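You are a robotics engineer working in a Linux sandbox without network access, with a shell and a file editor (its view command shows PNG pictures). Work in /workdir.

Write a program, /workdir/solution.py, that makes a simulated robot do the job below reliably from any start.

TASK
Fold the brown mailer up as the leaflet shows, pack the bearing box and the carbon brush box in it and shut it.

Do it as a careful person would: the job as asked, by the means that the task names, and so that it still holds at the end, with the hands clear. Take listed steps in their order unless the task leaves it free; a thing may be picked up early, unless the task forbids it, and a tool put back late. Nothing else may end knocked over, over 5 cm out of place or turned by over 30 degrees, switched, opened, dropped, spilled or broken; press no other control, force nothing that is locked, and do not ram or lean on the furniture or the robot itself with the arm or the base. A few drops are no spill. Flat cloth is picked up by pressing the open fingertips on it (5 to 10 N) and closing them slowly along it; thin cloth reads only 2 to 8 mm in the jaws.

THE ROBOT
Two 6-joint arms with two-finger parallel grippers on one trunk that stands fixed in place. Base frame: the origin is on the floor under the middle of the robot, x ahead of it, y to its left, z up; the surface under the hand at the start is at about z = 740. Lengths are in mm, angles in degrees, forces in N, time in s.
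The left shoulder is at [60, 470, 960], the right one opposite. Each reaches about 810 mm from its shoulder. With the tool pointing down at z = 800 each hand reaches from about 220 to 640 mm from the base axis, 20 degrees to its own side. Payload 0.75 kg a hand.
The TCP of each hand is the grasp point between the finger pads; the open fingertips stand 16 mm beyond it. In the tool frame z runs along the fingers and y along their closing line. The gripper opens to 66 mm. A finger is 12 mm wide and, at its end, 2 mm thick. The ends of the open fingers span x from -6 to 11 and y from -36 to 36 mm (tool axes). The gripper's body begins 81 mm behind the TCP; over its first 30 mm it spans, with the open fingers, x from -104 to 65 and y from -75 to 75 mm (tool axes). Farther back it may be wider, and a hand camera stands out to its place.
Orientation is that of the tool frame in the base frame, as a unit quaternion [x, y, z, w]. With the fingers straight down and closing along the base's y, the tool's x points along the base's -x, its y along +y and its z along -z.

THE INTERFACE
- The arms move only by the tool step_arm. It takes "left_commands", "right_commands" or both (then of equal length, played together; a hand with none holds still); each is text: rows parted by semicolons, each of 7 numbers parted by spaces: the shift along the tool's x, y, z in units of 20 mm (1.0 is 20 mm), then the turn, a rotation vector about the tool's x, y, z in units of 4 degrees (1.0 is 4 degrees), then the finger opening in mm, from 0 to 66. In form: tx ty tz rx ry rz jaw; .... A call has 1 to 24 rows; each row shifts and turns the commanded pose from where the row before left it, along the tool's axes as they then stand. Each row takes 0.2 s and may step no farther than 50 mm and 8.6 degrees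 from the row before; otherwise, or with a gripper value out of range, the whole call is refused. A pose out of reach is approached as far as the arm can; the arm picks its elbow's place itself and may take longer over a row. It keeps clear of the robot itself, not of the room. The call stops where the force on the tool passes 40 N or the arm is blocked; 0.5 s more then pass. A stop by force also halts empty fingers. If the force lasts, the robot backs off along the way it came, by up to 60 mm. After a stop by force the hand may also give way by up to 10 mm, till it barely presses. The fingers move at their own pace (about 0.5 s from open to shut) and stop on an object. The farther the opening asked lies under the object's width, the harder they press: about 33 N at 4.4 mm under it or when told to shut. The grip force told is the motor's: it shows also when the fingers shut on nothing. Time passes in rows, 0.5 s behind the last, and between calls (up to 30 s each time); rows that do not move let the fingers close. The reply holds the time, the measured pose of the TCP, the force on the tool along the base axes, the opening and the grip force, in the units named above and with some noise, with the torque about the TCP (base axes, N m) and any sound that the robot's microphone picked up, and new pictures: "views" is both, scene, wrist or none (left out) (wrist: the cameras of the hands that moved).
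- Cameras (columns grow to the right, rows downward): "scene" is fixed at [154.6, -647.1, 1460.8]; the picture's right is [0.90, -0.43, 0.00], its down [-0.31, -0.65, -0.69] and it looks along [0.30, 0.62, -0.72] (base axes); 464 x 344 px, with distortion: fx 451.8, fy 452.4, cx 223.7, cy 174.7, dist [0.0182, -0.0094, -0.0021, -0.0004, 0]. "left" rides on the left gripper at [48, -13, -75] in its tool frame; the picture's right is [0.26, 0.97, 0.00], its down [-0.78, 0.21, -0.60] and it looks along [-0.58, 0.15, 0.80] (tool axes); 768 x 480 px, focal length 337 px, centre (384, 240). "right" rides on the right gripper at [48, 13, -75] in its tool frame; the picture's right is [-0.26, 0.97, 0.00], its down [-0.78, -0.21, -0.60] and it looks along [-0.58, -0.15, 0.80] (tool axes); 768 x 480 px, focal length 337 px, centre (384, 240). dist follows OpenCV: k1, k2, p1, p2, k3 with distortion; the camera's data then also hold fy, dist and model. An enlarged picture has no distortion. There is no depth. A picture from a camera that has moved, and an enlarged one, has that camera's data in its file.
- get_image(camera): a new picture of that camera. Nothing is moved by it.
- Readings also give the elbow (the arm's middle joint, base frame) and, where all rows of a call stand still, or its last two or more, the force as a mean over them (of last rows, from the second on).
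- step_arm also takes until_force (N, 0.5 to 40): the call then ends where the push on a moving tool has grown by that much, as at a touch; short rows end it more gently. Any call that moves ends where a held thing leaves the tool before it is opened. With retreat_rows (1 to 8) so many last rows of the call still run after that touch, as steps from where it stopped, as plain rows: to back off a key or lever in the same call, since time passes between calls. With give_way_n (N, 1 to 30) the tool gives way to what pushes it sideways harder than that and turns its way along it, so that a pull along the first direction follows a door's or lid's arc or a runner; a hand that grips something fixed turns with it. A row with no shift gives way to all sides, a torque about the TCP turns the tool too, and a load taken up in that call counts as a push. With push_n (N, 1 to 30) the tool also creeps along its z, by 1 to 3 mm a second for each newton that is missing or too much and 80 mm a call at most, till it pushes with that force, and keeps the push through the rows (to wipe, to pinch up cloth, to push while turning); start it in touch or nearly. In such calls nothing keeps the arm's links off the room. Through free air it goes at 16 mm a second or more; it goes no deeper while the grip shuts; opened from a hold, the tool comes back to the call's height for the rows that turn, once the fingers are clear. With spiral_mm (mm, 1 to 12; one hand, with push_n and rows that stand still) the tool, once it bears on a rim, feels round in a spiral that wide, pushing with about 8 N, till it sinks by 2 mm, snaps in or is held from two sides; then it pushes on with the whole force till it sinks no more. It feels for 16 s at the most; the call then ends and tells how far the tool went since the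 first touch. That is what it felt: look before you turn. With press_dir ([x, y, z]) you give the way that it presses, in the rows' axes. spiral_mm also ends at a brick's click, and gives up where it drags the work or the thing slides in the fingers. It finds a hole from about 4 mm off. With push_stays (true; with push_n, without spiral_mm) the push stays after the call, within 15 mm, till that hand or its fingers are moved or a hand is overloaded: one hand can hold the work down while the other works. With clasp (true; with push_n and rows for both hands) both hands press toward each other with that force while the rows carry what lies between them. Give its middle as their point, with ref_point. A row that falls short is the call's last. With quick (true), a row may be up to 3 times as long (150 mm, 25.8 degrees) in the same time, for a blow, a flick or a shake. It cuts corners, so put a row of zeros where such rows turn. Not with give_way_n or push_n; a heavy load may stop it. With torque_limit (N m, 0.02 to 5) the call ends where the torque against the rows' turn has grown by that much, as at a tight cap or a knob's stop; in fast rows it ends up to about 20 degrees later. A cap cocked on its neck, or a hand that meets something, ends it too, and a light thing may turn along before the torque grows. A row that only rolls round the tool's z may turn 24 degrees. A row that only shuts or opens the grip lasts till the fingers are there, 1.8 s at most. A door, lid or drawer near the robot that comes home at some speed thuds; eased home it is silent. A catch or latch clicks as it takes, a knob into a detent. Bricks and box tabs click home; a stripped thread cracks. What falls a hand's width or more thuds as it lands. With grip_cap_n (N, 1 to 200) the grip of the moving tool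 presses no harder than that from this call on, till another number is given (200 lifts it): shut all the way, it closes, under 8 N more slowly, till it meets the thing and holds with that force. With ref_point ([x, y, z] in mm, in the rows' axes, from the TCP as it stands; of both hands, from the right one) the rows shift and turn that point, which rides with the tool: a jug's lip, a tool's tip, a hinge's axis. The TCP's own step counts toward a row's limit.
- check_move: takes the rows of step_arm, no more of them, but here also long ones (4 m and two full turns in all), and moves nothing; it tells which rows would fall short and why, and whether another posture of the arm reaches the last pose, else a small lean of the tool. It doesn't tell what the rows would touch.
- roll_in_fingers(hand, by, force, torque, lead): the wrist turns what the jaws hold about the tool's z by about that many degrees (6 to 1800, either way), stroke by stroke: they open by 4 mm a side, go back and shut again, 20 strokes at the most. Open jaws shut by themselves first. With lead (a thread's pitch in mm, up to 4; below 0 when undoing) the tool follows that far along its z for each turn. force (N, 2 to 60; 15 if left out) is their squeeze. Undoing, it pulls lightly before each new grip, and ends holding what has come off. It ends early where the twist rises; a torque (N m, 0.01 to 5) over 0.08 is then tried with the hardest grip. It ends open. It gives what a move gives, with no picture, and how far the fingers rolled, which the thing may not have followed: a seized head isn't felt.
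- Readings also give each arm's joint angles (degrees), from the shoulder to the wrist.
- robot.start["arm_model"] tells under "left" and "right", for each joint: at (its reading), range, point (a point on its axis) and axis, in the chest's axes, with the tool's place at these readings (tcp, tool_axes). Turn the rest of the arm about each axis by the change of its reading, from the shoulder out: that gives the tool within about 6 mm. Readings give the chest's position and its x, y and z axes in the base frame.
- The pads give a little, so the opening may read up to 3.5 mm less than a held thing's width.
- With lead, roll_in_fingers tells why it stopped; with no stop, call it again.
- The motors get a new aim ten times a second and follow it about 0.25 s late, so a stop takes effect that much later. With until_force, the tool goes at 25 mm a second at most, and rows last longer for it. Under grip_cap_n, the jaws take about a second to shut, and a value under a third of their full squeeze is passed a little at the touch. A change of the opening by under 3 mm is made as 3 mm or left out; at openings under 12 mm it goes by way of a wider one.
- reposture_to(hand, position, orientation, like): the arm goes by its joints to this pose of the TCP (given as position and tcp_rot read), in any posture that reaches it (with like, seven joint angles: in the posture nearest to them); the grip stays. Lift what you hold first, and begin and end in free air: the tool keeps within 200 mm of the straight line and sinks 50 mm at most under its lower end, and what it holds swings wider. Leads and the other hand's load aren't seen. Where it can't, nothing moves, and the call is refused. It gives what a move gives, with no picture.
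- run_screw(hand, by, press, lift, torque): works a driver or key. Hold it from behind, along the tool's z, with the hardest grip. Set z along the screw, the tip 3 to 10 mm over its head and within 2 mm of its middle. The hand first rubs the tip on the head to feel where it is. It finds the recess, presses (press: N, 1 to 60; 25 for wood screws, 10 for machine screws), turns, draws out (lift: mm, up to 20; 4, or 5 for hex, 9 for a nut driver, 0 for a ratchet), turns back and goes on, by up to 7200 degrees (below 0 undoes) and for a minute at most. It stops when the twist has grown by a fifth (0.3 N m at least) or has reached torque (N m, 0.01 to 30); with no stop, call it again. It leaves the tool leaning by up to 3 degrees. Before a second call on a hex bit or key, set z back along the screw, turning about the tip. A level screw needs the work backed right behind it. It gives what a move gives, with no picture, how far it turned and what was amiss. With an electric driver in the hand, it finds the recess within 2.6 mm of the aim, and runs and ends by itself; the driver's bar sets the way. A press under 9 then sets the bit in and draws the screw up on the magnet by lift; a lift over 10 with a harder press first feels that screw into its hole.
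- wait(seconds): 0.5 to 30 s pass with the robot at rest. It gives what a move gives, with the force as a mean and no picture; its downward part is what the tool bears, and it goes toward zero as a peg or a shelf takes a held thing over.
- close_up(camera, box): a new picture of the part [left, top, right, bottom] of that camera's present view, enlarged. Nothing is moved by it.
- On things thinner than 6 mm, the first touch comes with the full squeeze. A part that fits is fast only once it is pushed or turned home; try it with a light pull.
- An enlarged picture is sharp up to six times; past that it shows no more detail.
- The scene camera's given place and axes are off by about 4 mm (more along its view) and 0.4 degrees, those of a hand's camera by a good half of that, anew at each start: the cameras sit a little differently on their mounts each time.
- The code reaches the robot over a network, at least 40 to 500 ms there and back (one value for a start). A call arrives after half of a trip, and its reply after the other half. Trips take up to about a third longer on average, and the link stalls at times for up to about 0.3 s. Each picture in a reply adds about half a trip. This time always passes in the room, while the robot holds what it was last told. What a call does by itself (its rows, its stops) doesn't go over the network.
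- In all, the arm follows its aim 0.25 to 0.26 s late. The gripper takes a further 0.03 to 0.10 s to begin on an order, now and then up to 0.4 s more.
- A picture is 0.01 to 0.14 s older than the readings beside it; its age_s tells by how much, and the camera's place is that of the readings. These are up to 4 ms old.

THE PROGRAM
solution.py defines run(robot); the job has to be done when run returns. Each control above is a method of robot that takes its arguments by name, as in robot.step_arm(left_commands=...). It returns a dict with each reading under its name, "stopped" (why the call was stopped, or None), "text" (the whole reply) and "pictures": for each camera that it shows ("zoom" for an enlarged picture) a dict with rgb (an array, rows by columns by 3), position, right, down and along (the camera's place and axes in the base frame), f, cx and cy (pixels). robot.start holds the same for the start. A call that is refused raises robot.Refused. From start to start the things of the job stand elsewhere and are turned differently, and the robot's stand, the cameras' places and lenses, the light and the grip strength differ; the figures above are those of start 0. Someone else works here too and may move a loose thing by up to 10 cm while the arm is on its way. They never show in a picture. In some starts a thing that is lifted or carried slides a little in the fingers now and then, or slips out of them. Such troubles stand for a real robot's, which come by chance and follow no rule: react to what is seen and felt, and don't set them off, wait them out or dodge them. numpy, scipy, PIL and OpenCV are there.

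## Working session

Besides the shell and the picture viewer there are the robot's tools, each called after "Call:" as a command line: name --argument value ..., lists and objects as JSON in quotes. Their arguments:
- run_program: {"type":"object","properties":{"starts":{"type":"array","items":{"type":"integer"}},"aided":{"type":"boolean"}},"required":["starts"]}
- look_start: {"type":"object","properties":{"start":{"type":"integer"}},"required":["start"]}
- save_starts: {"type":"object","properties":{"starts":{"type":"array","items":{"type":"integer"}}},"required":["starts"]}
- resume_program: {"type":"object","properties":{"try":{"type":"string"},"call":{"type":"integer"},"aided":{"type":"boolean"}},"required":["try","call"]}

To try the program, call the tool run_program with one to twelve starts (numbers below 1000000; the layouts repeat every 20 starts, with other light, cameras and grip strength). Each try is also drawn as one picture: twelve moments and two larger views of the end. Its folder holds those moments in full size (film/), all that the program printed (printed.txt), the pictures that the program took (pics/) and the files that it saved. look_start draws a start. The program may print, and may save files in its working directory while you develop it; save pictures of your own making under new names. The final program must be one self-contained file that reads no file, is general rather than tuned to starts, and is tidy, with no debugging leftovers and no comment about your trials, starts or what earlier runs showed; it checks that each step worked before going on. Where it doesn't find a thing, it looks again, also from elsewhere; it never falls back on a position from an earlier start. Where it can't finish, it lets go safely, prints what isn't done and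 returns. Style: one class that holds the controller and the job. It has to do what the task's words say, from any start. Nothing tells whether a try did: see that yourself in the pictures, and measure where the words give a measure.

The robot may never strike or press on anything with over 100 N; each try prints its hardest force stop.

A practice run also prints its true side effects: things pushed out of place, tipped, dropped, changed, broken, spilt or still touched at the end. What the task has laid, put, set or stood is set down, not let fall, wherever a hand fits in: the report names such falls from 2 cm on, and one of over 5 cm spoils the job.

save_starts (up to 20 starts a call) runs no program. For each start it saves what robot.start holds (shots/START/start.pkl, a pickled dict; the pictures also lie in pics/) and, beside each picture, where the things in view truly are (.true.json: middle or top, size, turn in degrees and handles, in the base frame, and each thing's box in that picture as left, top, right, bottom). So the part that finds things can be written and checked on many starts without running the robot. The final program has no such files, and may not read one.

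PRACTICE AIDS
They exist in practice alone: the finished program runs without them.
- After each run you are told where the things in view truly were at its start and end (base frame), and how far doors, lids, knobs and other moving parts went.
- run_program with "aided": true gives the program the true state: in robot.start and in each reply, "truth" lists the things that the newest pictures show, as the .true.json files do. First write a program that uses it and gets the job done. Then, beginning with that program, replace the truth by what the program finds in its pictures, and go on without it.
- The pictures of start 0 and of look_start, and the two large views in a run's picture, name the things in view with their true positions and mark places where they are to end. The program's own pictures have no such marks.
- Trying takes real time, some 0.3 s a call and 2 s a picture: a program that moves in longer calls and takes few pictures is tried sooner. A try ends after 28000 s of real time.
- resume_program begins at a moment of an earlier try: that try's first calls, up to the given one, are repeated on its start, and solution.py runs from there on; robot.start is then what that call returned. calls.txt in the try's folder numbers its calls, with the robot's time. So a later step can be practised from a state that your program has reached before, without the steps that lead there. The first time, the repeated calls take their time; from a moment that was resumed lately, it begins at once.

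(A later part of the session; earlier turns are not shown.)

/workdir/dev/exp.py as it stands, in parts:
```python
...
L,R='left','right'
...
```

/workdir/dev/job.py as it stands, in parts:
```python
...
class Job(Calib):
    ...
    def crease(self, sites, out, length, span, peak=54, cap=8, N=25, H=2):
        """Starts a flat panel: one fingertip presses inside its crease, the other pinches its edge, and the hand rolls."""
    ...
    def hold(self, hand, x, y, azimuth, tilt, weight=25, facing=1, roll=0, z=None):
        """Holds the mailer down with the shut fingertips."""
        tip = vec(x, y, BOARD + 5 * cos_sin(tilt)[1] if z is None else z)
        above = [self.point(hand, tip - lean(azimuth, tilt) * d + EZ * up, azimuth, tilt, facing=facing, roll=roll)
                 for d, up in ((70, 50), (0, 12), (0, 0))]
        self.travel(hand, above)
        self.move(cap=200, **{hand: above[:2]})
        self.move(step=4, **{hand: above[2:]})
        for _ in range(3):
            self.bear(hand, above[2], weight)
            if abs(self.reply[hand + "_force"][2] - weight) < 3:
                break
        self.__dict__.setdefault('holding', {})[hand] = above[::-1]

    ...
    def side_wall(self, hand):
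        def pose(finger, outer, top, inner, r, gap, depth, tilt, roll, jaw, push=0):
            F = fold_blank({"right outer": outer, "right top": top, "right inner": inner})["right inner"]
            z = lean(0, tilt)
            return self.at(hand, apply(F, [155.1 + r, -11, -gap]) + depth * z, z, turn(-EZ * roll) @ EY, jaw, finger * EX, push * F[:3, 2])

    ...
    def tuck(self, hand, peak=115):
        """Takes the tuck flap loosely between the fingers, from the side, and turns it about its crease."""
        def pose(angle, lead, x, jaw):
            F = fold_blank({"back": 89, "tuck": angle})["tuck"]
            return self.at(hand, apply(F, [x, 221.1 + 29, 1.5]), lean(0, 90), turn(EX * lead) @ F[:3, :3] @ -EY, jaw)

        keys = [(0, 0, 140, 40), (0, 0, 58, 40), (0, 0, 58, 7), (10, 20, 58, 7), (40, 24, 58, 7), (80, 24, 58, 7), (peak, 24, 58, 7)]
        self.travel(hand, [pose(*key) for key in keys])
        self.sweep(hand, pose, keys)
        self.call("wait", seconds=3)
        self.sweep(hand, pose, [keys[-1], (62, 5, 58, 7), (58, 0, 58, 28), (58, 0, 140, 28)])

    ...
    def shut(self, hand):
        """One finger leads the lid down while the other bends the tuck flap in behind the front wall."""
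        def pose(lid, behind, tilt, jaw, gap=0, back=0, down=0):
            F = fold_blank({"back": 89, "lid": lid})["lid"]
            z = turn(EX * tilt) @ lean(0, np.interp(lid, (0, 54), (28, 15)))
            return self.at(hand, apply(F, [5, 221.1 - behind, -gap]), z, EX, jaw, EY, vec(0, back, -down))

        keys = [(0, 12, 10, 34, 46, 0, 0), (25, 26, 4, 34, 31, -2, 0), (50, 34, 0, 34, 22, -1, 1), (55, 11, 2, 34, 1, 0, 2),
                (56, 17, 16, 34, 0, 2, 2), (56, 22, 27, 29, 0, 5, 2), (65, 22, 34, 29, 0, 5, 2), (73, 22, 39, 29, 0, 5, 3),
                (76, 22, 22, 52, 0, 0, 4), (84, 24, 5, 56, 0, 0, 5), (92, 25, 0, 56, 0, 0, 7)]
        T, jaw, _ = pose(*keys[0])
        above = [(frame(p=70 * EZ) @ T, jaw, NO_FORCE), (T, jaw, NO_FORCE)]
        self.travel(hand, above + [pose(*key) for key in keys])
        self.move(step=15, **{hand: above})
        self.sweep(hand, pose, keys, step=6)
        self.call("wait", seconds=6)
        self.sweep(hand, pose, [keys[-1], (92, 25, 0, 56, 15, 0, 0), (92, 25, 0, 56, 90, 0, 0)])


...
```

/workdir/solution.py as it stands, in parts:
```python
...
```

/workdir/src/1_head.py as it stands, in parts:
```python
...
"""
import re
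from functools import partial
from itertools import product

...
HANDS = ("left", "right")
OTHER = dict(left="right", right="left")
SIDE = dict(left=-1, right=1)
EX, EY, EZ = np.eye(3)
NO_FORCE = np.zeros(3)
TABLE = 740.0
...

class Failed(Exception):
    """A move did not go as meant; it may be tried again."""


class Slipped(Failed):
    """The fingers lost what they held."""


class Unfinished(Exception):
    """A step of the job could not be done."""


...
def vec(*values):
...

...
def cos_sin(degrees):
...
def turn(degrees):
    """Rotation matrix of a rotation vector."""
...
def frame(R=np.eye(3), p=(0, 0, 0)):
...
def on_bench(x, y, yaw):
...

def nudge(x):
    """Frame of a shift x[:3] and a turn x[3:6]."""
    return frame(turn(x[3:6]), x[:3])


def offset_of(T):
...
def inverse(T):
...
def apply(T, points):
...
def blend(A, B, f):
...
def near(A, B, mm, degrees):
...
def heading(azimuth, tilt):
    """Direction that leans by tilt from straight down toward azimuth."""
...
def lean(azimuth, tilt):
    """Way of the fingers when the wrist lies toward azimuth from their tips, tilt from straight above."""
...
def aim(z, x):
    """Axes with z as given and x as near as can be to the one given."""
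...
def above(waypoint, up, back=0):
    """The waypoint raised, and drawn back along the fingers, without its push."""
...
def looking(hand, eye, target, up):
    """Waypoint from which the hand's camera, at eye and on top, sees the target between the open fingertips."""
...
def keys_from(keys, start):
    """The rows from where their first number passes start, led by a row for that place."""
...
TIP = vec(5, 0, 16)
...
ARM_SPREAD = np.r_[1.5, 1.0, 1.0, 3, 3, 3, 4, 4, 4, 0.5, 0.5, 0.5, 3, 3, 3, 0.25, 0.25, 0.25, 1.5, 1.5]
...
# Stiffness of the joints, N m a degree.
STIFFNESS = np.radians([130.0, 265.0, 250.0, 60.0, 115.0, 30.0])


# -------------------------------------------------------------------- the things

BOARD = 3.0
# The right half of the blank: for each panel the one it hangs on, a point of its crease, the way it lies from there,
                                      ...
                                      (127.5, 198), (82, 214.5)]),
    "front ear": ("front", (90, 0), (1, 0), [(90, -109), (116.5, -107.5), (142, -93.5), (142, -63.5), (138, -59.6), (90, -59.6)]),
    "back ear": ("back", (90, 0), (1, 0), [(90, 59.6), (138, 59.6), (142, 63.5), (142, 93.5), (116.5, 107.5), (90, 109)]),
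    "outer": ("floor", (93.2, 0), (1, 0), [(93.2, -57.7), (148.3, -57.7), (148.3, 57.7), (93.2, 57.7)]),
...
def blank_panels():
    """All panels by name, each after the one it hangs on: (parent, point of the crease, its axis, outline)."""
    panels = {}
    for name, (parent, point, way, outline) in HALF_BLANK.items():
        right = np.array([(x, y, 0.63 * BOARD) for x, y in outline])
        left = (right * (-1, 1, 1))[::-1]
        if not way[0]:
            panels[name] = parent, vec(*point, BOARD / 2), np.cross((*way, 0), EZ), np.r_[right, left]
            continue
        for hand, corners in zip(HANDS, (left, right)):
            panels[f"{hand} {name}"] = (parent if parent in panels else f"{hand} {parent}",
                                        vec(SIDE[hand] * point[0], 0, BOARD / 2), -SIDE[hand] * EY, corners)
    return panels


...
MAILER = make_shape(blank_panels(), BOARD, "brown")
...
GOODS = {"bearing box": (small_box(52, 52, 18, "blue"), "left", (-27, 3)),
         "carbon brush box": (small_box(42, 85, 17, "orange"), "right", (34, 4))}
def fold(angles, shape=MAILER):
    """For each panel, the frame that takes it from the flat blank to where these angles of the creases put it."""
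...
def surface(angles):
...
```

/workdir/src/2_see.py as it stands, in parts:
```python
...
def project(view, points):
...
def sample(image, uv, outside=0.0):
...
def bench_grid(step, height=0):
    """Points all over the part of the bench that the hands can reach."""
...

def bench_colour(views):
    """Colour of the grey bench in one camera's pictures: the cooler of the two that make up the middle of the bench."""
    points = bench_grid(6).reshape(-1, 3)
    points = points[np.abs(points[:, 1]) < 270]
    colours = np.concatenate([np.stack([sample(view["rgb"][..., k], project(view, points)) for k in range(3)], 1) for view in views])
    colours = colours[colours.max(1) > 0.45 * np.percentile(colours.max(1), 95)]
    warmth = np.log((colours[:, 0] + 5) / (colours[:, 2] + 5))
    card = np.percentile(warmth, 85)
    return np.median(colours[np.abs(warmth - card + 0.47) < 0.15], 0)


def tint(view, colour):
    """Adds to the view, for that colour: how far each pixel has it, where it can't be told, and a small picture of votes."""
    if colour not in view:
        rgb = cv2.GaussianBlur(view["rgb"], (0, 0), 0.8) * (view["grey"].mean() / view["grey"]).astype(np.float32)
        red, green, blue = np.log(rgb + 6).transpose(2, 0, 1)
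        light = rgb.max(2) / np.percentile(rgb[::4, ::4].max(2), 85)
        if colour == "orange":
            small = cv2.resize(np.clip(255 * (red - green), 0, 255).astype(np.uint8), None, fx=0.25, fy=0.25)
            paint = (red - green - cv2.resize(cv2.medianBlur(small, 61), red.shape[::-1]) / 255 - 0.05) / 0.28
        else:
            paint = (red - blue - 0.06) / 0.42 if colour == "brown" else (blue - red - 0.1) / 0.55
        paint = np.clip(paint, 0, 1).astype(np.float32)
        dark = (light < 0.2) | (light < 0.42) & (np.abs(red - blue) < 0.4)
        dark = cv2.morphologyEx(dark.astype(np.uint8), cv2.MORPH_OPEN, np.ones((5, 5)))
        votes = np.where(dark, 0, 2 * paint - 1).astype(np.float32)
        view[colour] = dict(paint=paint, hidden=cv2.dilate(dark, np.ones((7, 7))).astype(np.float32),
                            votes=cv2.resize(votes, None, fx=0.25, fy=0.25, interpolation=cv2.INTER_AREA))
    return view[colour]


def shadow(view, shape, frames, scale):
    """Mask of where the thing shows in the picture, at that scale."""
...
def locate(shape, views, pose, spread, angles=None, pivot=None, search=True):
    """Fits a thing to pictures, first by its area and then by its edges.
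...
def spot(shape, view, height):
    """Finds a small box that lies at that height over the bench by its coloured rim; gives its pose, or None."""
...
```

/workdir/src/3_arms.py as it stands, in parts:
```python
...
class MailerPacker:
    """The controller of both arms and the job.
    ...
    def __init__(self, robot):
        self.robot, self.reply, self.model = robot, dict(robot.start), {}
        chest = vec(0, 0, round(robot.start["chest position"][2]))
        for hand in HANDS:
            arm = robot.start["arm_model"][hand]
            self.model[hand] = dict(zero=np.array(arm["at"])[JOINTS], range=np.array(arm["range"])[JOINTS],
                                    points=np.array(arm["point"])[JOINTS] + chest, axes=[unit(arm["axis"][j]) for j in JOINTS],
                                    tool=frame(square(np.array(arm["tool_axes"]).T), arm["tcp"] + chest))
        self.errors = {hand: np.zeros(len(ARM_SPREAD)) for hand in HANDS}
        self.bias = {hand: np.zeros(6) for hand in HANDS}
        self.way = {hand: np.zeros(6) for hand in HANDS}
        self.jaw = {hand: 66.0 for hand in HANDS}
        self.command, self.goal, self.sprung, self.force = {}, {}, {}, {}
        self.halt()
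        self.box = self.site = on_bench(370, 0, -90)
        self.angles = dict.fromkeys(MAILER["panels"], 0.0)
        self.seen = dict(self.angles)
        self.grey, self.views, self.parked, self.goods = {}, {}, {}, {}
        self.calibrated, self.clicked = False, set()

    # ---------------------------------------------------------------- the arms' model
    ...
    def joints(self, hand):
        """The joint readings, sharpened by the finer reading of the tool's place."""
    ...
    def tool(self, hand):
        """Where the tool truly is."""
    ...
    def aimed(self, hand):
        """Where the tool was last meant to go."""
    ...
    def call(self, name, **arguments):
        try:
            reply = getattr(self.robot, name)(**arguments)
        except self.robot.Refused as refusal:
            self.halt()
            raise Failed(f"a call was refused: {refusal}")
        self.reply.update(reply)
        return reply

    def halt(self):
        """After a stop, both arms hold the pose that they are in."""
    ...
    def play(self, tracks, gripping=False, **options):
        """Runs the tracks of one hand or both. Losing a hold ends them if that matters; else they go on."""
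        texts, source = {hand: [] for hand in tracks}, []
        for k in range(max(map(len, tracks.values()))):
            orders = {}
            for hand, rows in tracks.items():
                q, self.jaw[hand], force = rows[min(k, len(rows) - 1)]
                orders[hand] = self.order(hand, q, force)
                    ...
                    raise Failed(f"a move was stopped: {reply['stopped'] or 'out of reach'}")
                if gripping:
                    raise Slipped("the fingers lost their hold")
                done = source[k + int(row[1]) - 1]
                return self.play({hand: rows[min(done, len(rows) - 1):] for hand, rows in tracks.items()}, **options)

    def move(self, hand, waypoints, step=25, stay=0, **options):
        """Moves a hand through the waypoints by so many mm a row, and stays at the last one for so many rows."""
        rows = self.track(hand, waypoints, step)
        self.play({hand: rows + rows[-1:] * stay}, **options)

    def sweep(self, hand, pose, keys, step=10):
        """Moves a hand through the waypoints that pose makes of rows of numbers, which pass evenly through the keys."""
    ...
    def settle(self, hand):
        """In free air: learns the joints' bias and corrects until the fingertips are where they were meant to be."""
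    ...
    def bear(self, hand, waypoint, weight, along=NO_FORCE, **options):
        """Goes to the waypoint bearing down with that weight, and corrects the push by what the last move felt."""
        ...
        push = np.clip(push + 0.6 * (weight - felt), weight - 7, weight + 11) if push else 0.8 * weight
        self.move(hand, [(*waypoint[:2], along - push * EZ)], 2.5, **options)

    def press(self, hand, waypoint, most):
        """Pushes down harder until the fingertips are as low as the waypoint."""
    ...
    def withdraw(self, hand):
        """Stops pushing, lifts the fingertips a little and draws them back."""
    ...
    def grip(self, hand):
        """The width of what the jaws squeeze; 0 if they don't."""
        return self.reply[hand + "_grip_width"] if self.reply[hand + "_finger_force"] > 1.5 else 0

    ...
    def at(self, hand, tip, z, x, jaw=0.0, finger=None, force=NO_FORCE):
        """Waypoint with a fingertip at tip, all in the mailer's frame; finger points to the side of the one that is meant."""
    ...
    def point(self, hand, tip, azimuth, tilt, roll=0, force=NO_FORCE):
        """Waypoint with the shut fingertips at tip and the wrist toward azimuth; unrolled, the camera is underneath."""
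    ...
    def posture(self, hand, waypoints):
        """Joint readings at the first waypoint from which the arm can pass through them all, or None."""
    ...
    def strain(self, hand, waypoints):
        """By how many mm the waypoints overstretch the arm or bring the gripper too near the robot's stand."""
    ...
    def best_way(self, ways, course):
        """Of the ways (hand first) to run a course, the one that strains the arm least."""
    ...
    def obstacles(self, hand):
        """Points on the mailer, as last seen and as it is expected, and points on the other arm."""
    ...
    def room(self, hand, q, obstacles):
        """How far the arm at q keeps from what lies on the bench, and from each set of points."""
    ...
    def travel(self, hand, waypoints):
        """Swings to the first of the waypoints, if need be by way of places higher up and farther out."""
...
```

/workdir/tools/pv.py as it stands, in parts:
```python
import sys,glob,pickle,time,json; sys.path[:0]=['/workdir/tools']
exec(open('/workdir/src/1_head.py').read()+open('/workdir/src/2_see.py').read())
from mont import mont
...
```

```bash
cd /workdir; python3 - <<'E'
p='/workdir/src/1_head.py'; s=open(p).read()
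s=s.replace('''class Failed(Exception):
    """A move did not go as meant; it may be tried again."""


class Slipped(Failed):
    """The fingers lost what they held."""


class Unfinished(Exception):
    """A step of the job could not be done."""
''','''class Failed(Exception):
    """Something did not go as meant."""
''')
s=s.replace('''STIFFNESS = np.radians([130.0, 265.0, 250.0, 60.0, 115.0, 30.0])
''','''STIFFNESS = np.radians([130.0, 265.0, 250.0, 60.0, 115.0, 30.0])
# From where the right camera views the blank to calibrate its arm: the eye, the spot that it sees, and which way is up.
VANTAGES = [((-90, -60, 260), (30, -95), 180), ((70, -150, 190), (40, -105), -108), ((-90, -310, 170), (-10, -150), -160),
            ((85, -250, 190), (90, -30), -52), ((55, -20, 200), (65, 20), -78), ((-135, 95, 170), (-35, 0), 118),
            ((105, -5, 170), (35, -5), 115), ((90, -40, 200), (75, -65), -176)]
''')
open(p,'w').write(s)
p='/workdir/src/3_arms.py'; s=open(p).read()
s=s.replace('''        """Runs the tracks of one hand or both. Losing a hold ends them if that matters; else they go on."""''',
'''        """Runs the tracks of one hand or both; when gripping, only as long as the hold lasts. Tells if they ran to their end."""''')
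s=s.replace('''                if gripping:
                    raise Slipped("the fingers lost their hold")
                done = source[k + int(row[1]) - 1]
                return self.play({hand: rows[min(done, len(rows) - 1):] for hand, rows in tracks.items()}, **options)
''','''                done = source[k + int(row[1]) - 1]
                return not gripping and self.play({hand: rows[min(done, len(rows) - 1):] for hand, rows in tracks.items()}, **options)
        return True
''')
s=s.replace("        self.play({hand: rows + rows[-1:] * stay}, **options)","        return self.play({hand: rows + rows[-1:] * stay}, **options)")
s=s.replace("        self.move(hand, [(*waypoint[:2], along - push * EZ)], 2.5, **options)","        return self.move(hand, [(*waypoint[:2], along - push * EZ)], 2.5, **options)")
s=s.replace('''        self.box = self.site = on_bench(370, 0, -90)
''','''        self.box, self.site = on_bench(370, 0, -90), None
''')
s=s.replace('''        self.calibrated, self.clicked = False, set()
''','''        self.calibrated, self.clicks = False, 0
''')
s=s.replace('''        self.reply.update(reply)
        return reply
''','''        self.reply.update(reply)
        self.clicks += str(reply.get("heard")).count("click")
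        return reply
''')
open(p,'w').write(s)
E
cat > src/4_sight.py <<'E'
    # ---------------------------------------------------------------- looking

    def picture(self, hand):
        self.call("wait", seconds=0.5)
        picture = self.call("get_image", camera=hand)["pictures"][hand]
        view = dict(picture, rgb=np.asarray(picture["rgb"], np.float32), eye=self.eye(hand, self.joints(hand), self.errors[hand]))
        if hand not in self.grey:
            self.grey[hand] = bench_colour(view)
        return dict(view, grey=self.grey[hand])

    def visit(self, hand, waypoint):
        """Takes a picture from the waypoint; gives None if the hand can't get there safely."""
        q = self.posture(hand, [waypoint])
        if q is None or abs(q[4]) < 10 or self.strain(hand, [waypoint]) > 30 or self.room(hand, q, self.obstacles(hand)).min() < 15:
            return None
        self.travel(hand, [waypoint])
        if self.jaw[hand] < 66:
            self.move(hand, [waypoint])
        return self.picture(hand)

    def park(self, hand):
        """Takes the hand out of the way, to where its camera sees the mailer from the side."""
        y = np.clip(self.box[1, 3], -70, 70)
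        post = looking(hand, vec(330, y - 300 * SIDE[hand], 1075), vec(385, y, TABLE + 50), EZ)
        if hand not in self.parked or not near(self.parked[hand], post[0], 25, 5):
            self.travel(hand, [post])
            self.move(hand, [post])
            self.parked[hand] = post[0]

    def survey(self):
        for hand in sorted(HANDS, key=lambda hand: hand in self.parked):
            self.park(hand)
        self.views = {hand: self.picture(hand) for hand in HANDS}

    def look(self, worked=()):
        """Finds how the mailer stands and how its creases are bent, above all those that were worked on."""
        creases = [25 if name in worked or angle != self.seen[name] else 3 if name == "back" else 1.5
                   for name, angle in self.angles.items()]
        self.survey()
        views = list(self.views.values())
        for hand in (*HANDS, None):
            for shift, twist in (12, 5), (50, 20):
                pose, angles, share, _ = locate(MAILER, views, self.box, [shift, shift, 0, 0, 0, twist, *creases], self.angles)
                if share > 0.6:
                    self.box, self.angles, self.seen = on_bench(*place_of(pose)), angles, dict(angles)
                    return self.survey() if len(self.parked) < 2 else None
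            if hand:
                views += filter(None, [self.visit(hand, looking(hand, vec(240, -140 * SIDE[hand], 1090), self.box[:3, 3], EZ))])
        raise Failed("the mailer can't be made out")

    def check_unmoved(self, hand):
        """While the hand is at work, the other one checks, if it is parked, that nobody has moved the mailer."""
        if OTHER[hand] in self.parked:
            before = self.views[OTHER[hand]]
            old, new = (tint(view, "brown")["votes"] for view in (before, self.picture(OTHER[hand])))
            mailer = shadow(before, MAILER, self.box @ np.array(list(fold(self.seen).values())), 0.25)
            if min((mailer * (old > 0.4) * (new < -0.4)).sum(), ((old < -0.4) * (new > 0.4)).sum()) > 0.02 * mailer.sum():
                raise Failed("the mailer has been moved")

    def calibrate(self):
        """Learns the errors of both arms from how the flat blank looks from many sides."""
        self.errors, sights = {hand: np.zeros(len(ARM_SPREAD)) for hand in HANDS}, []

        def note(hand, view):
            guesses = [self.box] if sights else (locate(MAILER, [view], on_bench(360, 0, yaw), [70, 70, 0, 0, 0, 15])[0]
                                                 for yaw in range(-90, 270, 45))
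            for guess in guesses:
                pose, _, share, information = locate(MAILER, [view], guess, [12, 12, 12, 4, 4, 4], pivot=view["eye"])
                if share > 0.7:
                    doubt = np.linalg.inv(information) / 4 + np.diag([0.25] * 3 + [0.06] * 3) ** 2
                    sights.append((hand, self.joints(hand), inverse(pose) @ view["eye"], np.linalg.cholesky(np.linalg.inv(doubt)).T))
                    return self.adjust(sights, guess)

        self.survey()
        for hand in HANDS:
            note(hand, self.views[hand])
        for hand in HANDS:
            middle, mirror = vec(self.box[0, 3], np.clip(self.box[1, 3], -70, 70), TABLE), vec(1, SIDE[hand], 1)
            for eye, target, up in VANTAGES:
                view = self.visit(hand, looking(hand, middle + mirror * eye, middle + mirror * (*target, 0), mirror * heading(up, 90)))
                if view:
                    note(hand, view)
            self.park(hand)
            self.views[hand] = self.picture(hand)
            self.check_unmoved(hand)
            if sum(sight[0] == hand for sight in sights) < 5:
                raise Failed(f"the {hand} camera saw too little of the mailer")
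        self.calibrated = True

    def adjust(self, sights, box):
        """Fits the arms' errors and the blank's place to the sights: hand, joint readings, eye in the blank's frame, weights."""
        def unpack(x):
            return dict(zip(HANDS, x[3:].reshape(2, -1))), box @ nudge(np.r_[x[:2], 0, 0, 0, x[2]])

        def misses(x):
            errors, pose = unpack(x)
            return np.concatenate([x / np.r_[60, 60, 10, ARM_SPREAD, ARM_SPREAD]]
                                  + [weights @ offset_of(inverse(self.eye(hand, q, errors[hand])) @ pose @ eye)
                                     for hand, q, eye, weights in sights])

        x = np.r_[0, 0, 0, self.errors["left"], self.errors["right"]]
        now = misses(x)
        slopes = np.stack([(misses(x + 0.01 * e) - now) / 0.01 for e in np.eye(len(x))], 1)
        for _ in range(3):
            x = x - np.linalg.lstsq(slopes, misses(x), rcond=None)[0]
        self.errors, self.box = unpack(x)

    def find(self, name):
        """Looks over the bench for a small box, first on its own side."""
        shape, own, _ = GOODS[name]
        for hand, (x, y) in product((own, OTHER[own]), ((490, 290), (400, 230), (430, 400), (560, 380), (540, 160), (340, 120))):
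            target = vec(x, -y * SIDE[hand], TABLE)
            view = self.visit(hand, looking(hand, target + (-130, 0, 320), target, -EX))
            self.goods[name] = view and spot(shape, view, 0)
            if self.goods[name] is not None:
                return view
        raise Failed(f"the {name} can't be found")

E
cat > src/5_job.py <<'E'
    # ---------------------------------------------------------------- working the card

    def hold(self, hand, x, y, azimuth, tilt, roll=0, weight=25, z=None):
        """Holds the mailer down with the shut fingertips."""
        down = self.point(hand, vec(x, y, z or BOARD + 5 * cos_sin(tilt)[1]), azimuth, tilt, roll)
        way = [above(down, 50, 70), above(down, 12), down]
        self.travel(hand, way)
        self.move(hand, way[:2], grip_cap_n=200)
        self.check_unmoved(hand)
        self.move(hand, [down], 4)
        for _ in range(3):
            self.bear(hand, down, weight)
            if abs(self.reply[hand + "_force"][2] - weight) < 3:
                break

    def start_crease(self, sites, out, length, squeeze=12, weight=27, drag=4):
        """Lifts a flat panel: one fingertip presses inside its crease, the other pinches its edge, and the hand rolls.

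        A site is a hand and a point of the edge, which lies by length from the crease in the direction out."""
        def pose(hand, edge, facing, angle, shift=0, up=0, push=0):
            c, s = cos_sin(angle)
            along, rise = 64 - length + length * c, length * s - BOARD
            z = turn(np.cross(out, EZ) * np.degrees(np.arctan2(rise, along))) @ -EZ
            return self.at(hand, edge + (shift - 64) * out + (BOARD + up - min(0, length * s)) * EZ, z,
                           facing * np.cross(out, EZ), np.hypot(along, rise), -out, -push * EZ)

        def course(*way):
            return [pose(*way, 0, 5, 110), pose(*way, 0), pose(*way, 54)]

        way = self.best_way([(*site, facing) for site in sites for facing in (1, -1)], course)
        hand, roll = way[0], partial(pose, *way)
        inward = -self.box[:3, :3] @ (out * (SIDE[hand], 1, 1))
        self.travel(hand, course(*way))
        self.move(hand, [roll(-2, 5, 40), roll(-2, 5, 6)], grip_cap_n=squeeze)
        self.check_unmoved(hand)
        self.settle(hand)
        self.move(hand, [roll(-2, 5, 0, 4), roll(-2, -5, 0, 4), roll(-2, -3, 0, 4)], 2)
        self.bear(hand, roll(1, -3), weight)
        play = 0
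        for angle in range(2, 55, 4):
            T, jaw, _ = roll(angle, -3)
            held = self.bear(hand, (T, jaw - play - 4.5), weight, drag * inward, stay=2 * (angle < 4), gripping=True)
            play = jaw - self.grip(hand)
            if not held or play > 7:
                break
        here = self.aimed(hand), min(66, self.reply[hand + "_grip_width"] + 4), -14 * EZ
        self.move(hand, [here], stay=1, grip_cap_n=200)
        self.move(hand, [above(here, 8)], 5)
        self.move(hand, [roll(angle, 0, 40), roll(angle / 2, 0, 110)], 15)

    def drag(self):
        """Pinches the strip of floor between two slots and slides the blank toward its site, as far as one hand can."""
        def pose(hand, side, wrist, x=0, z=1.5, jaw=25, push=2, part=0):
            T, jaw, force = self.at(hand, vec(86.5 * side - 4.7 * wrist + x, 0, z + 2.4), lean(90 - 90 * wrist, 27), wrist * EX,
                                    jaw, force=-push * EZ)
            return blend(self.box, self.site, part) @ inverse(self.box) @ T, jaw, force

        def course(hand, *grasp):
            path = [pose(hand, *grasp, 0, 90, 58)] + [pose(hand, *grasp, part=part) for part in np.linspace(0, 1, 11)]
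            while path and (self.strain(hand, path) > 0 or self.posture(hand, path) is None):
                path.pop()
            return path

        way, path = max((((hand, side, wrist), course(hand, side, wrist)) for wrist, side, hand in product((1, -1), (1, -1), HANDS)),
                        key=lambda found: len(found[1]))
        if len(path) < 3:
            raise Failed("no hand can slide the blank")
        hand, grasp = way[0], partial(pose, *way)
        self.travel(hand, path)
        self.move(hand, [grasp(0, z, 58, 0) for z in (30, 8)])
        self.check_unmoved(hand)
        self.settle(hand)
        self.move(hand, [grasp(0, 3, 58, 0)] + [grasp(x, 1.5, 58, 6) for x in (0, -5, 5, 0)], 3)
        self.move(hand, [grasp(push=6)], stay=4, grip_cap_n=16)
        if self.grip(hand) > 30:
            self.move(hand, path[1:], 8, gripping=True)
            self.box = on_bench(*place_of(self.aimed(hand) @ inverse(path[1][0]) @ self.box))
        here = self.aimed(hand), 50, -3 * EZ
        self.move(hand, [here], stay=2, grip_cap_n=200)
        self.move(hand, [above(here, 10)], 3)
        self.move(hand, [above(here, 80)])

    def shift(self):
        """Takes the mailer by its front wall and slides it to its site."""
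        def pose(hand, part, z, jaw):
            T, jaw, force = self.at(hand, vec(35, -56.5, z), lean(0, 8), EX, jaw)
            return blend(self.box, self.site, part) @ inverse(self.box) @ T, jaw, force

        def course(hand):
            return [pose(hand, 0, 110, 50)] + [pose(hand, part, 35, 0) for part in np.linspace(0, 1, 6)]

        hand, = self.best_way([(hand,) for hand in HANDS], course)
        self.travel(hand, course(hand))
        self.move(hand, [pose(hand, 0, z, 50) for z in (110, 70)], 15)
        self.check_unmoved(hand)
        self.move(hand, [pose(hand, 0, 35, 50)], 15)
        self.settle(hand)
        self.move(hand, course(hand)[1:2], stay=5, grip_cap_n=16)
        self.move(hand, course(hand)[1:], 8)
        self.settle(hand)
        self.box = self.site
        self.move(hand, [pose(hand, 1, 35, 40)], stay=1, grip_cap_n=200)
        self.move(hand, [pose(hand, 1, 110, 40)], 15)

    def front_wall(self):
        """Scoops the front wall up with one of the open fingers and bends it far over, so that it springs back upright."""
        def pose(angle, reach, tilt, jaw, push=0):
            c, s = cos_sin(angle)
            z = turn(EY * np.interp(angle, (45, 120), (0, 18))) @ turn(EX * tilt) @ -EZ
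            return self.at("right", vec(60, -56.5 - reach * c - 1.5 * s, 1.5 + reach * s - 1.5 * c), z, EX, jaw, -EY, push * vec(0, s, c))

        keys = [(2, 62, 23, 66, 0), (2, 47, 25, 66, 0), (22, 45, 28, 66, 3), (45, 44, 28, 60, 4), (90, 42, 20, 40, 5),
                (120, 44, 15, 30, 6), (138, 46, 10, 20, 6), (150 + 3 * self.tries, 46, 8, 20, 12)]
        way = [pose(60, 110, 15, 66), pose(20, 68, 20, 66), pose(*keys[0])]
        if self.seen["front"] > 55:
            keys = keys_from(keys, self.seen["front"] - 25)
            way = [above(pose(*keys[0]), up) for up in (70, 0)]
        self.hold("left", 55, 15, 20, 42)
        self.travel("right", way + [pose(*key) for key in keys])
        self.move("right", way, 12)
        self.sweep("right", pose, keys, 6)
        self.press("right", pose(*keys[-1]), 26)
        self.call("wait", seconds=6)
        self.sweep("right", pose, [keys[-1], (140, 46, 10, 20, 5), (110, 44, 18, 30, 2), (78, 46, 22, 30, 0), (80, 110, 15, 30, 0)])
        self.withdraw("left")
        self.angles.update({"front": 88, "left front ear": -25, "right front ear": -25})

    def behind_lid(self, angle, reach, x, azimuth, tilt, forward=0, down=0):
        """Waypoint of the left hand's fingertips on the outside of the back wall and the lid, when these stand at that angle."""
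        c, s = cos_sin(angle)
        return self.point("left", vec(x, 56.5 + reach * c + 3.5 * s, 1.5 + reach * s - 3.5 * c), azimuth, tilt, force=vec(0, -forward, -down))

    def lift_lid(self):
        """Reaches under the lid from the side and sets it upright, while the other hand holds the floor."""
        keys = [(6, 115, 165, 10, 50), (6, 115, 119, 10, 50), (20, 115, 116, 18, 62), (35, 112, 100, 28, 76), (55, 105, 70, 30, 80),
                (75, 80, 45, 30, 76), (88, 60, 40, 30, 70), (60, 70, 50, 30, 74), (36, 85, 66, 28, 76), (33, 122, 72, 28, 76),
                (33, 122, 175, 28, 76)]
        way = [self.behind_lid(40, 150, 190, 10, 50), self.behind_lid(*keys[0])]
        self.hold("right", 30, -5, -12, 30, roll=180)
        self.travel("left", way + [self.behind_lid(*key) for key in keys])
        self.move("left", way, 15)
        self.sweep("left", self.behind_lid, keys)
        self.withdraw("right")
        self.angles["back"] = 45

    def back_wall(self):
        """Bends the back wall far over the floor, while the other hand holds a side flap."""
        keys = keys_from([(33, 122, 72, 28, 76, 0, 0), (55, 110, 66, 30, 80, 0, 1), (75, 88, 56, 30, 76, 2, 2), (100, 70, 46, 30, 62, 3, 3),
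                          (122, 60, 34, 22, 48, 3, 4), (137, 52, 26, 10, 38, 3, 6), (151 + 3 * self.tries, 47, 24, 0, 30, 1, 12)],
                         np.clip(self.seen["back"] - 12, 33, 70))
        way = [self.behind_lid(*keys[0][:2], x, *keys[0][3:5]) for x in (175, keys[0][2])]
        self.hold("right", 115, -12, -8, 49, weight=32)
        self.travel("left", way + [self.behind_lid(*key) for key in keys])
        self.move("left", way, 15)
        self.sweep("left", self.behind_lid, keys)
        self.press("left", self.behind_lid(*keys[-1]), 18)
        self.call("wait", seconds=6)
        self.sweep("left", self.behind_lid, [keys[-1], (140, 50, 35, 10, 35, 0, 4), (110, 55, 45, 25, 52, 0, 0), (70, 60, 60, 30, 66, 0, 0)])
        self.move("left", [self.behind_lid(65, 65, 200, 25, 55)])
        self.withdraw("right")
        self.angles.update({"back": 86, "left back ear": -15, "right back ear": -15})

    def pinch_flap(self, hand, name, root, keys):
        """Pushes a flap of an upright wall round with one finger and pinches it against the wall, which the other finger backs."""
        side, name = np.sign(root[1]), f"{hand} {name}"

        def pose(angle, reach, height, azimuth, tilt, clear):
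            c, s = cos_sin(angle)
            tip = vec(*root, height) + reach * vec(c, -side * s, 0) + 2 * vec(s, side * c, 0)
            return self.at(hand, tip, lean(azimuth, tilt), heading(azimuth, 90), np.clip(58 + clear - side * tip[1], 0, 66), -side * EY)

        way = [above((pose(*keys[0])[0], 0), up, back) for up, back in ((40, 60), (0, 0))]
        self.travel(hand, way + [pose(*key) for key in keys])
        self.move(hand, way, 15)
        self.sweep(hand, pose, keys)
        self.call("wait", seconds=4)
        T, jaw, _ = pose(*keys[-1])
        out = T[:3, 1] * np.sign(T[:3, 1] @ self.box[:3, 1] * side)
        self.move(hand, [(frame(p=out * (jaw - width) / 2) @ T, width, NO_FORCE) for width in np.linspace(jaw, 64, 7)[1:]])
        wide = frame(p=out * (jaw - 58) / 2) @ T, 66
        self.move(hand, [above(wide, 0, back) for back in (0, 85)], 12)
        self.angles[name] = 88

    def ears(self, hand):
        self.hold(OTHER[hand], 30, -25, -13, 20, roll=194)
        self.pinch_flap(hand, "back ear", (90, 56.5), [(-52, 46, 27, -18, 52, 4), (30, 44, 28, -14, 48, 6), (90, 38, 36, -10, 51, 16),
                                                       (105, 35, 38, -8, 55, 16), (120, 32, 39, -5, 60, 3), (152, 31, 39, -3, 65, -2)])
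        self.pinch_flap(hand, "front ear", (90, -56.5), [(-50, 46, 28, 0, 20, 4), (30, 44, 28, 0, 22, 6), (90, 38, 30, 0, 22, 14),
                                                         (105, 36, 31, 0, 21, 14), (120, 34, 32, 0, 20, 3), (152, 33, 32, 0, 20, -2)])
        self.withdraw(OTHER[hand])

    def side_wall(self, hand):
        """Scoops a side flap up with the outer finger, rolls it over the ears with the inner one and pinches it shut."""
        def pose(finger, outer, top, inner, reach, gap, depth, tilt, roll, jaw, push=0):
            T, z = fold({"right outer": outer, "right top": top, "right inner": inner})["right inner"], lean(0, tilt)
            return self.at(hand, apply(T, [155.1 + reach, -11, -gap]) + depth * z, z, turn(-EZ * roll) @ EY, jaw, finger * EX, push * T[:3, 2])

        lift = [(1, 0, 0, 24, 60, 0, 17, 15, 15, 66), (1, 0, 0, 24, 52, 0, 14, 15, 15, 66), (1, 12, 8, 34, 52, 0, 14, 12, 12, 60),
                (1, 35, 14, 42, 38, 0, 0, 12, 8, 40), (1, 65, 14, 44, 38, 0, 0, 12, 4, 26), (1, 92, 14, 44, 38, 0, 0, 12, 4, 26)]
        change = [lift[-2], (1, 38, 2, 25, 38, 4, 0, 12, 8, 40), (1, 38, 2, 25, 38, 4, -40, 12, 8, 40),
                  (-1, 35, 2, 25, 38, 14, -45, 12, 8, 66), (-1, 35, 2, 25, 38, 14, 0, 12, 8, 66)]
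        over = [(-1, 35, 2, 25, 18, 12, 0, 12, 8, 66, 0), (-1, 60, 8, 34, 16, 2, 0, 12, 4, 66, 1), (-1, 90, 15, 42, 14, 1, 0, 12, 0, 66, 6),
                (-1, 90, 45, 42, 14, 1, 0, 12, 0, 66, 8), (-1, 90, 75, 42, 14, 1, 0, 12, 0, 66, 8), (-1, 90, 90, 42, 16, 1, 0, 12, 0, 66, 7),
                (-1, 90, 90, 50, 36, 0, 0, 10, 0, 44, 4), (-1, 90, 80, 75, 38, 0, 0, 6, 0, 28, 4), (-1, 90, 75, 95, 38, 0, 0, 2, 0, 17, 2),
                (-1, 90, 90, 90, 36, 0, 0, 0, 0, 10, 0)]
        way = [pose(1, 0, 0, 24, 64, 0, -60, 15, 15, 66), pose(*lift[0])]
        self.hold(OTHER[hand], 28, -25, -13, 20, roll=194)
        self.travel(hand, way + [pose(*key) for key in lift + over])
        self.move(hand, way, 15)
        self.sweep(hand, pose, lift)
        self.move(hand, [pose(*key) for key in change + over[:1]], 15)
        self.sweep(hand, pose, over, 6)
        T = self.aimed(hand)
        for jaw, push in (7, 2), (6, 10), (3, 16):
            self.move(hand, [(T, jaw, -push * EZ)], stay=3)
        self.move(hand, [(self.tool(hand), 30, NO_FORCE)], stay=2)
        self.move(hand, [above((T, 30), 80)])
        self.withdraw(OTHER[hand])
        self.angles.update({f"{hand} {name}": 90 for name in ("outer", "top", "inner")})

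    def lock_side(self, hand):
        """Presses on top of a rolled side wall, so that its tabs click into the floor's slots."""
        def pose(z, push=0):
            return self.at(hand, vec(87.5, -11, z), -EZ, EY, force=-push * EZ)

        self.travel(hand, [pose(130), pose(58)])
        self.move(hand, [pose(66)])
        self.check_unmoved(hand)
        self.settle(hand)
        self.move(hand, [pose(58, 3), pose(58, 20 + 5 * self.tries)], 3, stay=2)
        self.move(hand, [pose(66)], 5)
        self.move(hand, [pose(130)])

    def hold_goods(self, hand):
        """Holds the mailer down by the small box on the hand's own side."""
        self.hold(hand, 33, 0, -90, 25, roll=181, z=21.5)

    def tuck(self):
        """Takes the tuck flap loosely between the fingers, from the side, and turns it about its crease."""
        def pose(angle, lead, x, jaw):
            T = fold({"back": 89, "tuck": angle})["tuck"]
            return self.at("right", apply(T, [x, 250, 1.5]), -EX, turn(EX * lead) @ T[:3, :3] @ -EY, jaw)

        keys = [(0, 0, 140, 40), (0, 0, 58, 40), (0, 0, 58, 7), (10, 20, 58, 7), (40, 24, 58, 7), (80, 24, 58, 7), (115, 24, 58, 7)]
        self.hold_goods("left")
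        self.travel("right", [pose(*key) for key in keys])
        self.sweep("right", pose, keys)
        self.call("wait", seconds=3)
        self.sweep("right", pose, [keys[-1], (62, 5, 58, 7), (58, 0, 58, 28), (58, 0, 140, 28)])
        self.withdraw("left")
        self.angles["tuck"] = 57

    def wing(self, hand):
        self.hold_goods(OTHER[hand])
        self.pinch_flap(hand, "wing", (82, 56.5), [(-25, 36, 103, 0, 70, 4), (30, 36, 103, 0, 70, 4), (90, 35, 104, 0, 70, 8),
                                                   (105, 33, 105, 0, 70, 8), (120, 31, 106, 0, 70, 3), (150, 30, 106, 0, 70, -2)])
        self.withdraw(OTHER[hand])

    def shut(self):
        """One finger leads the lid down while the other bends the tuck flap in behind the front wall."""
        def pose(lid, behind, tilt, jaw, gap=0, back=0, down=0):
            T = fold({"back": 89, "lid": lid})["lid"]
            z = turn(EX * tilt) @ lean(0, np.interp(lid, (0, 54), (28, 15)))
            return self.at("right", apply(T, [5, 221.1 - behind, -gap]), z, EX, jaw, EY, vec(0, back, -down))

        keys = [(0, 12, 10, 34, 46, 0, 0), (25, 26, 4, 34, 31, -2, 0), (50, 34, 0, 34, 22, -1, 1), (55, 11, 2, 34, 1, 0, 2),
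                (56, 17, 16, 34, 0, 2, 2), (56, 22, 27, 29, 0, 5, 2), (65, 22, 34, 29, 0, 5, 2), (73, 22, 39, 29, 0, 5, 3),
                (76, 22, 22, 52, 0, 0, 4), (84, 24, 5, 56, 0, 0, 5), (92, 25, 0, 56, 0, 0, 7)]
        way = [above(pose(*keys[0]), up) for up in (70, 0)]
        self.hold("left", 90, 0, 0, 45, roll=-90, weight=18, z=59)
        self.travel("right", way + [pose(*key) for key in keys])
        self.move("right", way, 15)
        self.sweep("right", pose, keys, 6)
        self.call("wait", seconds=6)
        self.sweep("right", pose, [keys[-1], (92, 25, 0, 56, 15, 0, 0), (92, 25, 0, 56, 90, 0, 0)])
        self.withdraw("left")
        self.angles.update({"lid": 90, "tuck": 88})

    # ---------------------------------------------------------------- the small boxes

    def carry(self, name, target):
        """Takes a small box by its sides and sets it down at the target."""
        shape = GOODS[name][0]
        width, length, _ = shape["size"]
        R, wide = aim(lean(-90, 12), EY), min(66, width + 20)

        def pose(place, up, jaw=0, ahead=0):
            return place @ frame(R, vec(0, ahead, 6 + up) - R @ TIP), jaw, NO_FORCE

        def turns():
            return [self.goods[name] @ frame(turn(EZ * yaw)) for yaw in range(0, 360, 90 if width == length else 180)]

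        def course(hand, start):
            return [pose(start, 115, 66, 28), pose(start, 0), pose(target, 85, ahead=-30), pose(target, 0)]

        def set_down(place):
            self.move(hand, [pose(place, -1)], 8, stay=1)
            self.move(hand, [pose(place, 0, width + 7)], stay=2, grip_cap_n=200)
            self.move(hand, [pose(place, 65, width + 7), pose(place, 110, width + 7, -40)], 12)
            self.goods[name] = place

        if self.goods.get(name) is None:
            self.find(name)
        hand, start = self.best_way(list(product(HANDS, turns())), course)
        self.travel(hand, course(hand, start))
        self.move(hand, course(hand, start)[:1])
        self.goods[name] = spot(shape, self.picture(hand), start[2, 3] - TABLE)
        if self.goods[name] is None or not any(near(start, place, 25, 20) for place in turns()):
            raise Failed(f"the {name} is no longer where it was")
        start = min(turns(), key=lambda place: np.linalg.norm(place[:3, :3] - start[:3, :3]))
        self.move(hand, [pose(start, 70, wide), pose(start, 30, wide)])
        self.settle(hand)
        self.move(hand, [pose(start, 0, wide)], 8)
        self.goods[name] = None
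        self.move(hand, [pose(start, 0)], stay=5, grip_cap_n=20)
        self.move(hand, [pose(start, 85)], 15, gripping=True)
        if abs(self.grip(hand) - width) > 5:
            raise Failed(f"the {name} isn't in the fingers")
        self.travel(hand, course(hand, start)[2:])
        self.move(hand, [pose(target, 65)], gripping=True)
        if abs(self.grip(hand) - width) > 5:
            raise Failed(f"the {name} has slipped out")
        try:
            self.check_unmoved(hand)
        except Failed:
            self.travel(hand, [pose(start, 85), pose(start, 0)])
            set_down(start)
            raise
        self.settle(hand)
        set_down(target)

    def make_room(self, name, site):
        """Moves a small box to bare bench nearby if it lies where the blank is to go."""
        shape, hand, _ = GOODS[name]
        card = surface(self.angles)
        reach = [(x, y, 0) for x in range(-280, -100, 30) for y in (150, 190, 230)]
        swept = np.concatenate([apply(blend(self.box, site, part), card[card[:, 2] < 35]) for part in np.linspace(0, 1, 8)]
                               + [apply(site, reach), apply(site @ frame(turn(-10 * EZ)), card[card[:, 2] < 35])])

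        def clearance(place):
            return (np.abs(apply(inverse(place), swept)[:, :2]) - shape["size"][:2] / 2).max(1).min()

        def merit(place):
            foot = apply(place, np.array(list(product(np.linspace(-0.8, 0.8, 7), np.linspace(-0.8, 0.8, 7), [0]))) * shape["size"])
            foot = foot[np.abs(apply(inverse(self.goods[name]), foot)[:, :2] / shape["size"][:2]).max(1) > 0.7]
            return min(clearance(place), 32) - 100 * cluttered(view, foot) - 0.03 * np.linalg.norm(place[:3, 3] - self.goods[name][:3, 3])

        view = self.find(name)
        if clearance(self.goods[name]) < 20:
            places = [on_bench(x, site[1, 3] - y * SIDE[hand], -90) for x in range(330, 521, 20) for y in range(240, 331, 10)]
            self.carry(name, max(places, key=merit))
        else:
            self.cleared.add(name)

    def berth(self, name):
        return self.box @ frame(p=(*GOODS[name][2], BOARD))

    def is_packed(self, name):
        """Whether the small box is seen to lie in its place, clear of where the lid's flaps go."""
        shape, own, _ = GOODS[name]
        place = spot(shape, self.views[OTHER[own]], BOARD)
        if place is None or not near(self.box, place, 90, 181):
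            return False
        self.goods[name] = place
        x, y, _ = apply(inverse(self.box) @ place, shape["corners"][:, 1:]).T
        return np.abs(x).max() < 76 and y.min() > -45 and near(self.berth(name), place, (9, 15, 9), 181)

    # ---------------------------------------------------------------- the job

    def back_off(self):
        """Lets go and draws both hands back."""
        for hand in sorted(set(HANDS) - set(self.parked), key=lambda hand: -self.force[hand][2]):
            with suppress(Failed):
                opening = min(66, self.reply[hand + "_grip_width"] + 12) if self.reply[hand + "_grip_width"] > 2 else 0
                self.move(hand, [(self.tool(hand), opening, NO_FORCE)], stay=2, grip_cap_n=200)
                if self.tool(hand)[2, 3] < 960:
                    self.withdraw(hand)

    def attempt(self, action, worked=()):
        try:
            action()
        except Failed as trouble:
            print("Trouble:", trouble)
            self.back_off()
        if self.calibrated:
            self.look(worked)

    def achieve(self, what, done, action, worked=(), tries=4):
        """Does the action, with the mailer at its site, till a look shows that it is done."""
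        for self.tries in range(tries):
            if done():
                return
            for _ in range(5):
                if self.site is not None and not near(self.site, self.box, (22, 11, 10), 5):
                    self.attempt(self.shift if self.angles["front"] > 60 else self.drag)
            self.attempt(action, worked)
        if not done():
            raise Failed(f"{what} didn't work")

    def bend(self, least, action, tries=4):
        """Does the action till these creases are bent by at least so much."""
        self.achieve("bending the " + " and the ".join(least), lambda: all(self.angles[name] >= least[name] for name in least),
                     action, least, tries)

    def prepare(self):
        self.achieve("calibrating the arms", lambda: self.calibrated, self.calibrate)
        x, y, _ = place_of(self.box)
        self.bend({"back": 15}, partial(self.start_crease, list(product(HANDS, (vec(102, 108.3, 0), vec(-102, 108.3, 0)))), EY, 52), 8)
        site = on_bench(np.clip(x, 390, 400), np.clip(y, -50, 50), -78)
        for name in GOODS:
            self.achieve(f"moving the {name} aside", lambda: name in self.cleared, partial(self.make_room, name, site), tries=5)
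        self.site = site
        for hand in HANDS:
            self.bend({hand + " inner": 14}, partial(self.start_crease, [(hand, vec(207.4, 0, 0))], EX, 56, 8, 25, 2), 8)
        self.bend({"front": 15}, partial(self.start_crease, list(product(HANDS, [vec(60, -111.4, 0)])), -EY, 55), 8)

    def raise_walls(self):
        self.bend({"front": 84}, self.front_wall)
        self.bend({"back": 38}, self.lift_lid)
        self.bend({"back": 84}, self.back_wall)

    def turn_ears_in(self):
        self.site = on_bench(385, self.site[1, 3], -88)
        for hand in HANDS:
            self.bend({hand + " front ear": 65, hand + " back ear": 65}, partial(self.ears, hand))

    def roll_sides(self):
        for hand in HANDS:
            clicks = self.clicks
            self.bend({hand + " outer": 75, hand + " top": 55, hand + " inner": 65}, partial(self.side_wall, hand))
            self.achieve(f"locking the {hand} side wall", lambda: self.clicks >= clicks + 2, partial(self.lock_side, hand), tries=3)

    def pack(self):
        self.site = on_bench(387, 3, -88)
        for name in GOODS:
            self.achieve(f"packing the {name}", partial(self.is_packed, name), lambda: self.carry(name, self.berth(name)), tries=6)

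    def close(self):
        self.bend({"tuck": 42}, self.tuck)
        for hand in reversed(HANDS):
            self.bend({hand + " wing": 78}, partial(self.wing, hand))
        self.bend({"lid": 85, "tuck": 75}, self.shut)

    def run(self):
        stages = {"starting the creases": self.prepare, "raising the front and back walls": self.raise_walls,
                  "turning the ears in": self.turn_ears_in, "rolling the side walls over": self.roll_sides,
                  "packing the two boxes": self.pack, "shutting the lid": self.close}
        for what in list(stages):
            try:
                stages[what]()
            except Failed as trouble:
                self.back_off()
                print(f"Stopped, as {trouble}. Not done: {', '.join(stages)}.")
                return
            del stages[what]
        print("The mailer is folded, packed and shut.")


def run(robot):
    MailerPacker(robot).run()
E
python3 - <<'E'
p='/workdir/src/1_head.py'; s=open(p).read()
s=s.replace("import re\nfrom functools","import re\nfrom contextlib import suppress\nfrom functools")
s=s.replace('''def nudge(x):''','''def place_of(T):
    return T[0, 3], T[1, 3], np.degrees(np.arctan2(T[1, 0], T[0, 0]))


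def nudge(x):''')
open(p,'w').write(s)
p='/workdir/src/2_see.py'; s=open(p).read()
s=s.replace('''def bench_colour(views):
    """Colour of the grey bench in one camera's pictures: the cooler of the two that make up the middle of the bench."""
    points = bench_grid(6).reshape(-1, 3)
    points = points[np.abs(points[:, 1]) < 270]
    colours = np.concatenate([np.stack([sample(view["rgb"][..., k], project(view, points)) for k in range(3)], 1) for view in views])
''','''def colours_at(view, points):
    return np.stack([sample(view["rgb"][..., k], project(view, points)) for k in range(3)], 1)


def bench_colour(view):
    """Colour of the grey bench in a camera's picture: the cooler of the two that make up the middle of the bench."""
    points = bench_grid(6).reshape(-1, 3)
    colours = colours_at(view, points[np.abs(points[:, 1]) < 270])
''')
s=s.replace('''def tint(view, colour):''','''def cluttered(view, points):
    """The share of these points of the bench that aren't seen to be bare."""
    colours = np.log((colours_at(view, points) + 6) / (view["grey"] + 6))
    return ((np.ptp(colours, axis=1) > 0.12) | (colours.mean(1) < -0.8)).sum() / max(len(points), 1)


def tint(view, colour):''')
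open(p,'w').write(s)
p='/workdir/src/3_arms.py'; s=open(p).read()
s=s.replace("self.calibrated, self.clicks = False, 0","self.calibrated, self.cleared, self.clicks, self.tries = False, set(), 0, 0")
open(p,'w').write(s)
E
cat > tools/build.py <<'E'
"""build.py [dev [resume state pkl] [first stage] [last stage]] -> solution.py"""
import sys,glob
s=''.join(open(f).read() for f in sorted(glob.glob('/workdir/src/[0-9]_*.py')))
if len(sys.argv)>1 and sys.argv[1]=='dev':
    s+='\n\nOPT=%r\n'%dict(a.split('=',1) for a in sys.argv[2:])+open('/workdir/src/dev_hooks.py').read()
open('/workdir/solution.py','w').write(s); compile(s,'solution.py','exec'); print(len(s.split('\n')),'lines')
E
python3 tools/build.py
```

```text
1315 lines
```

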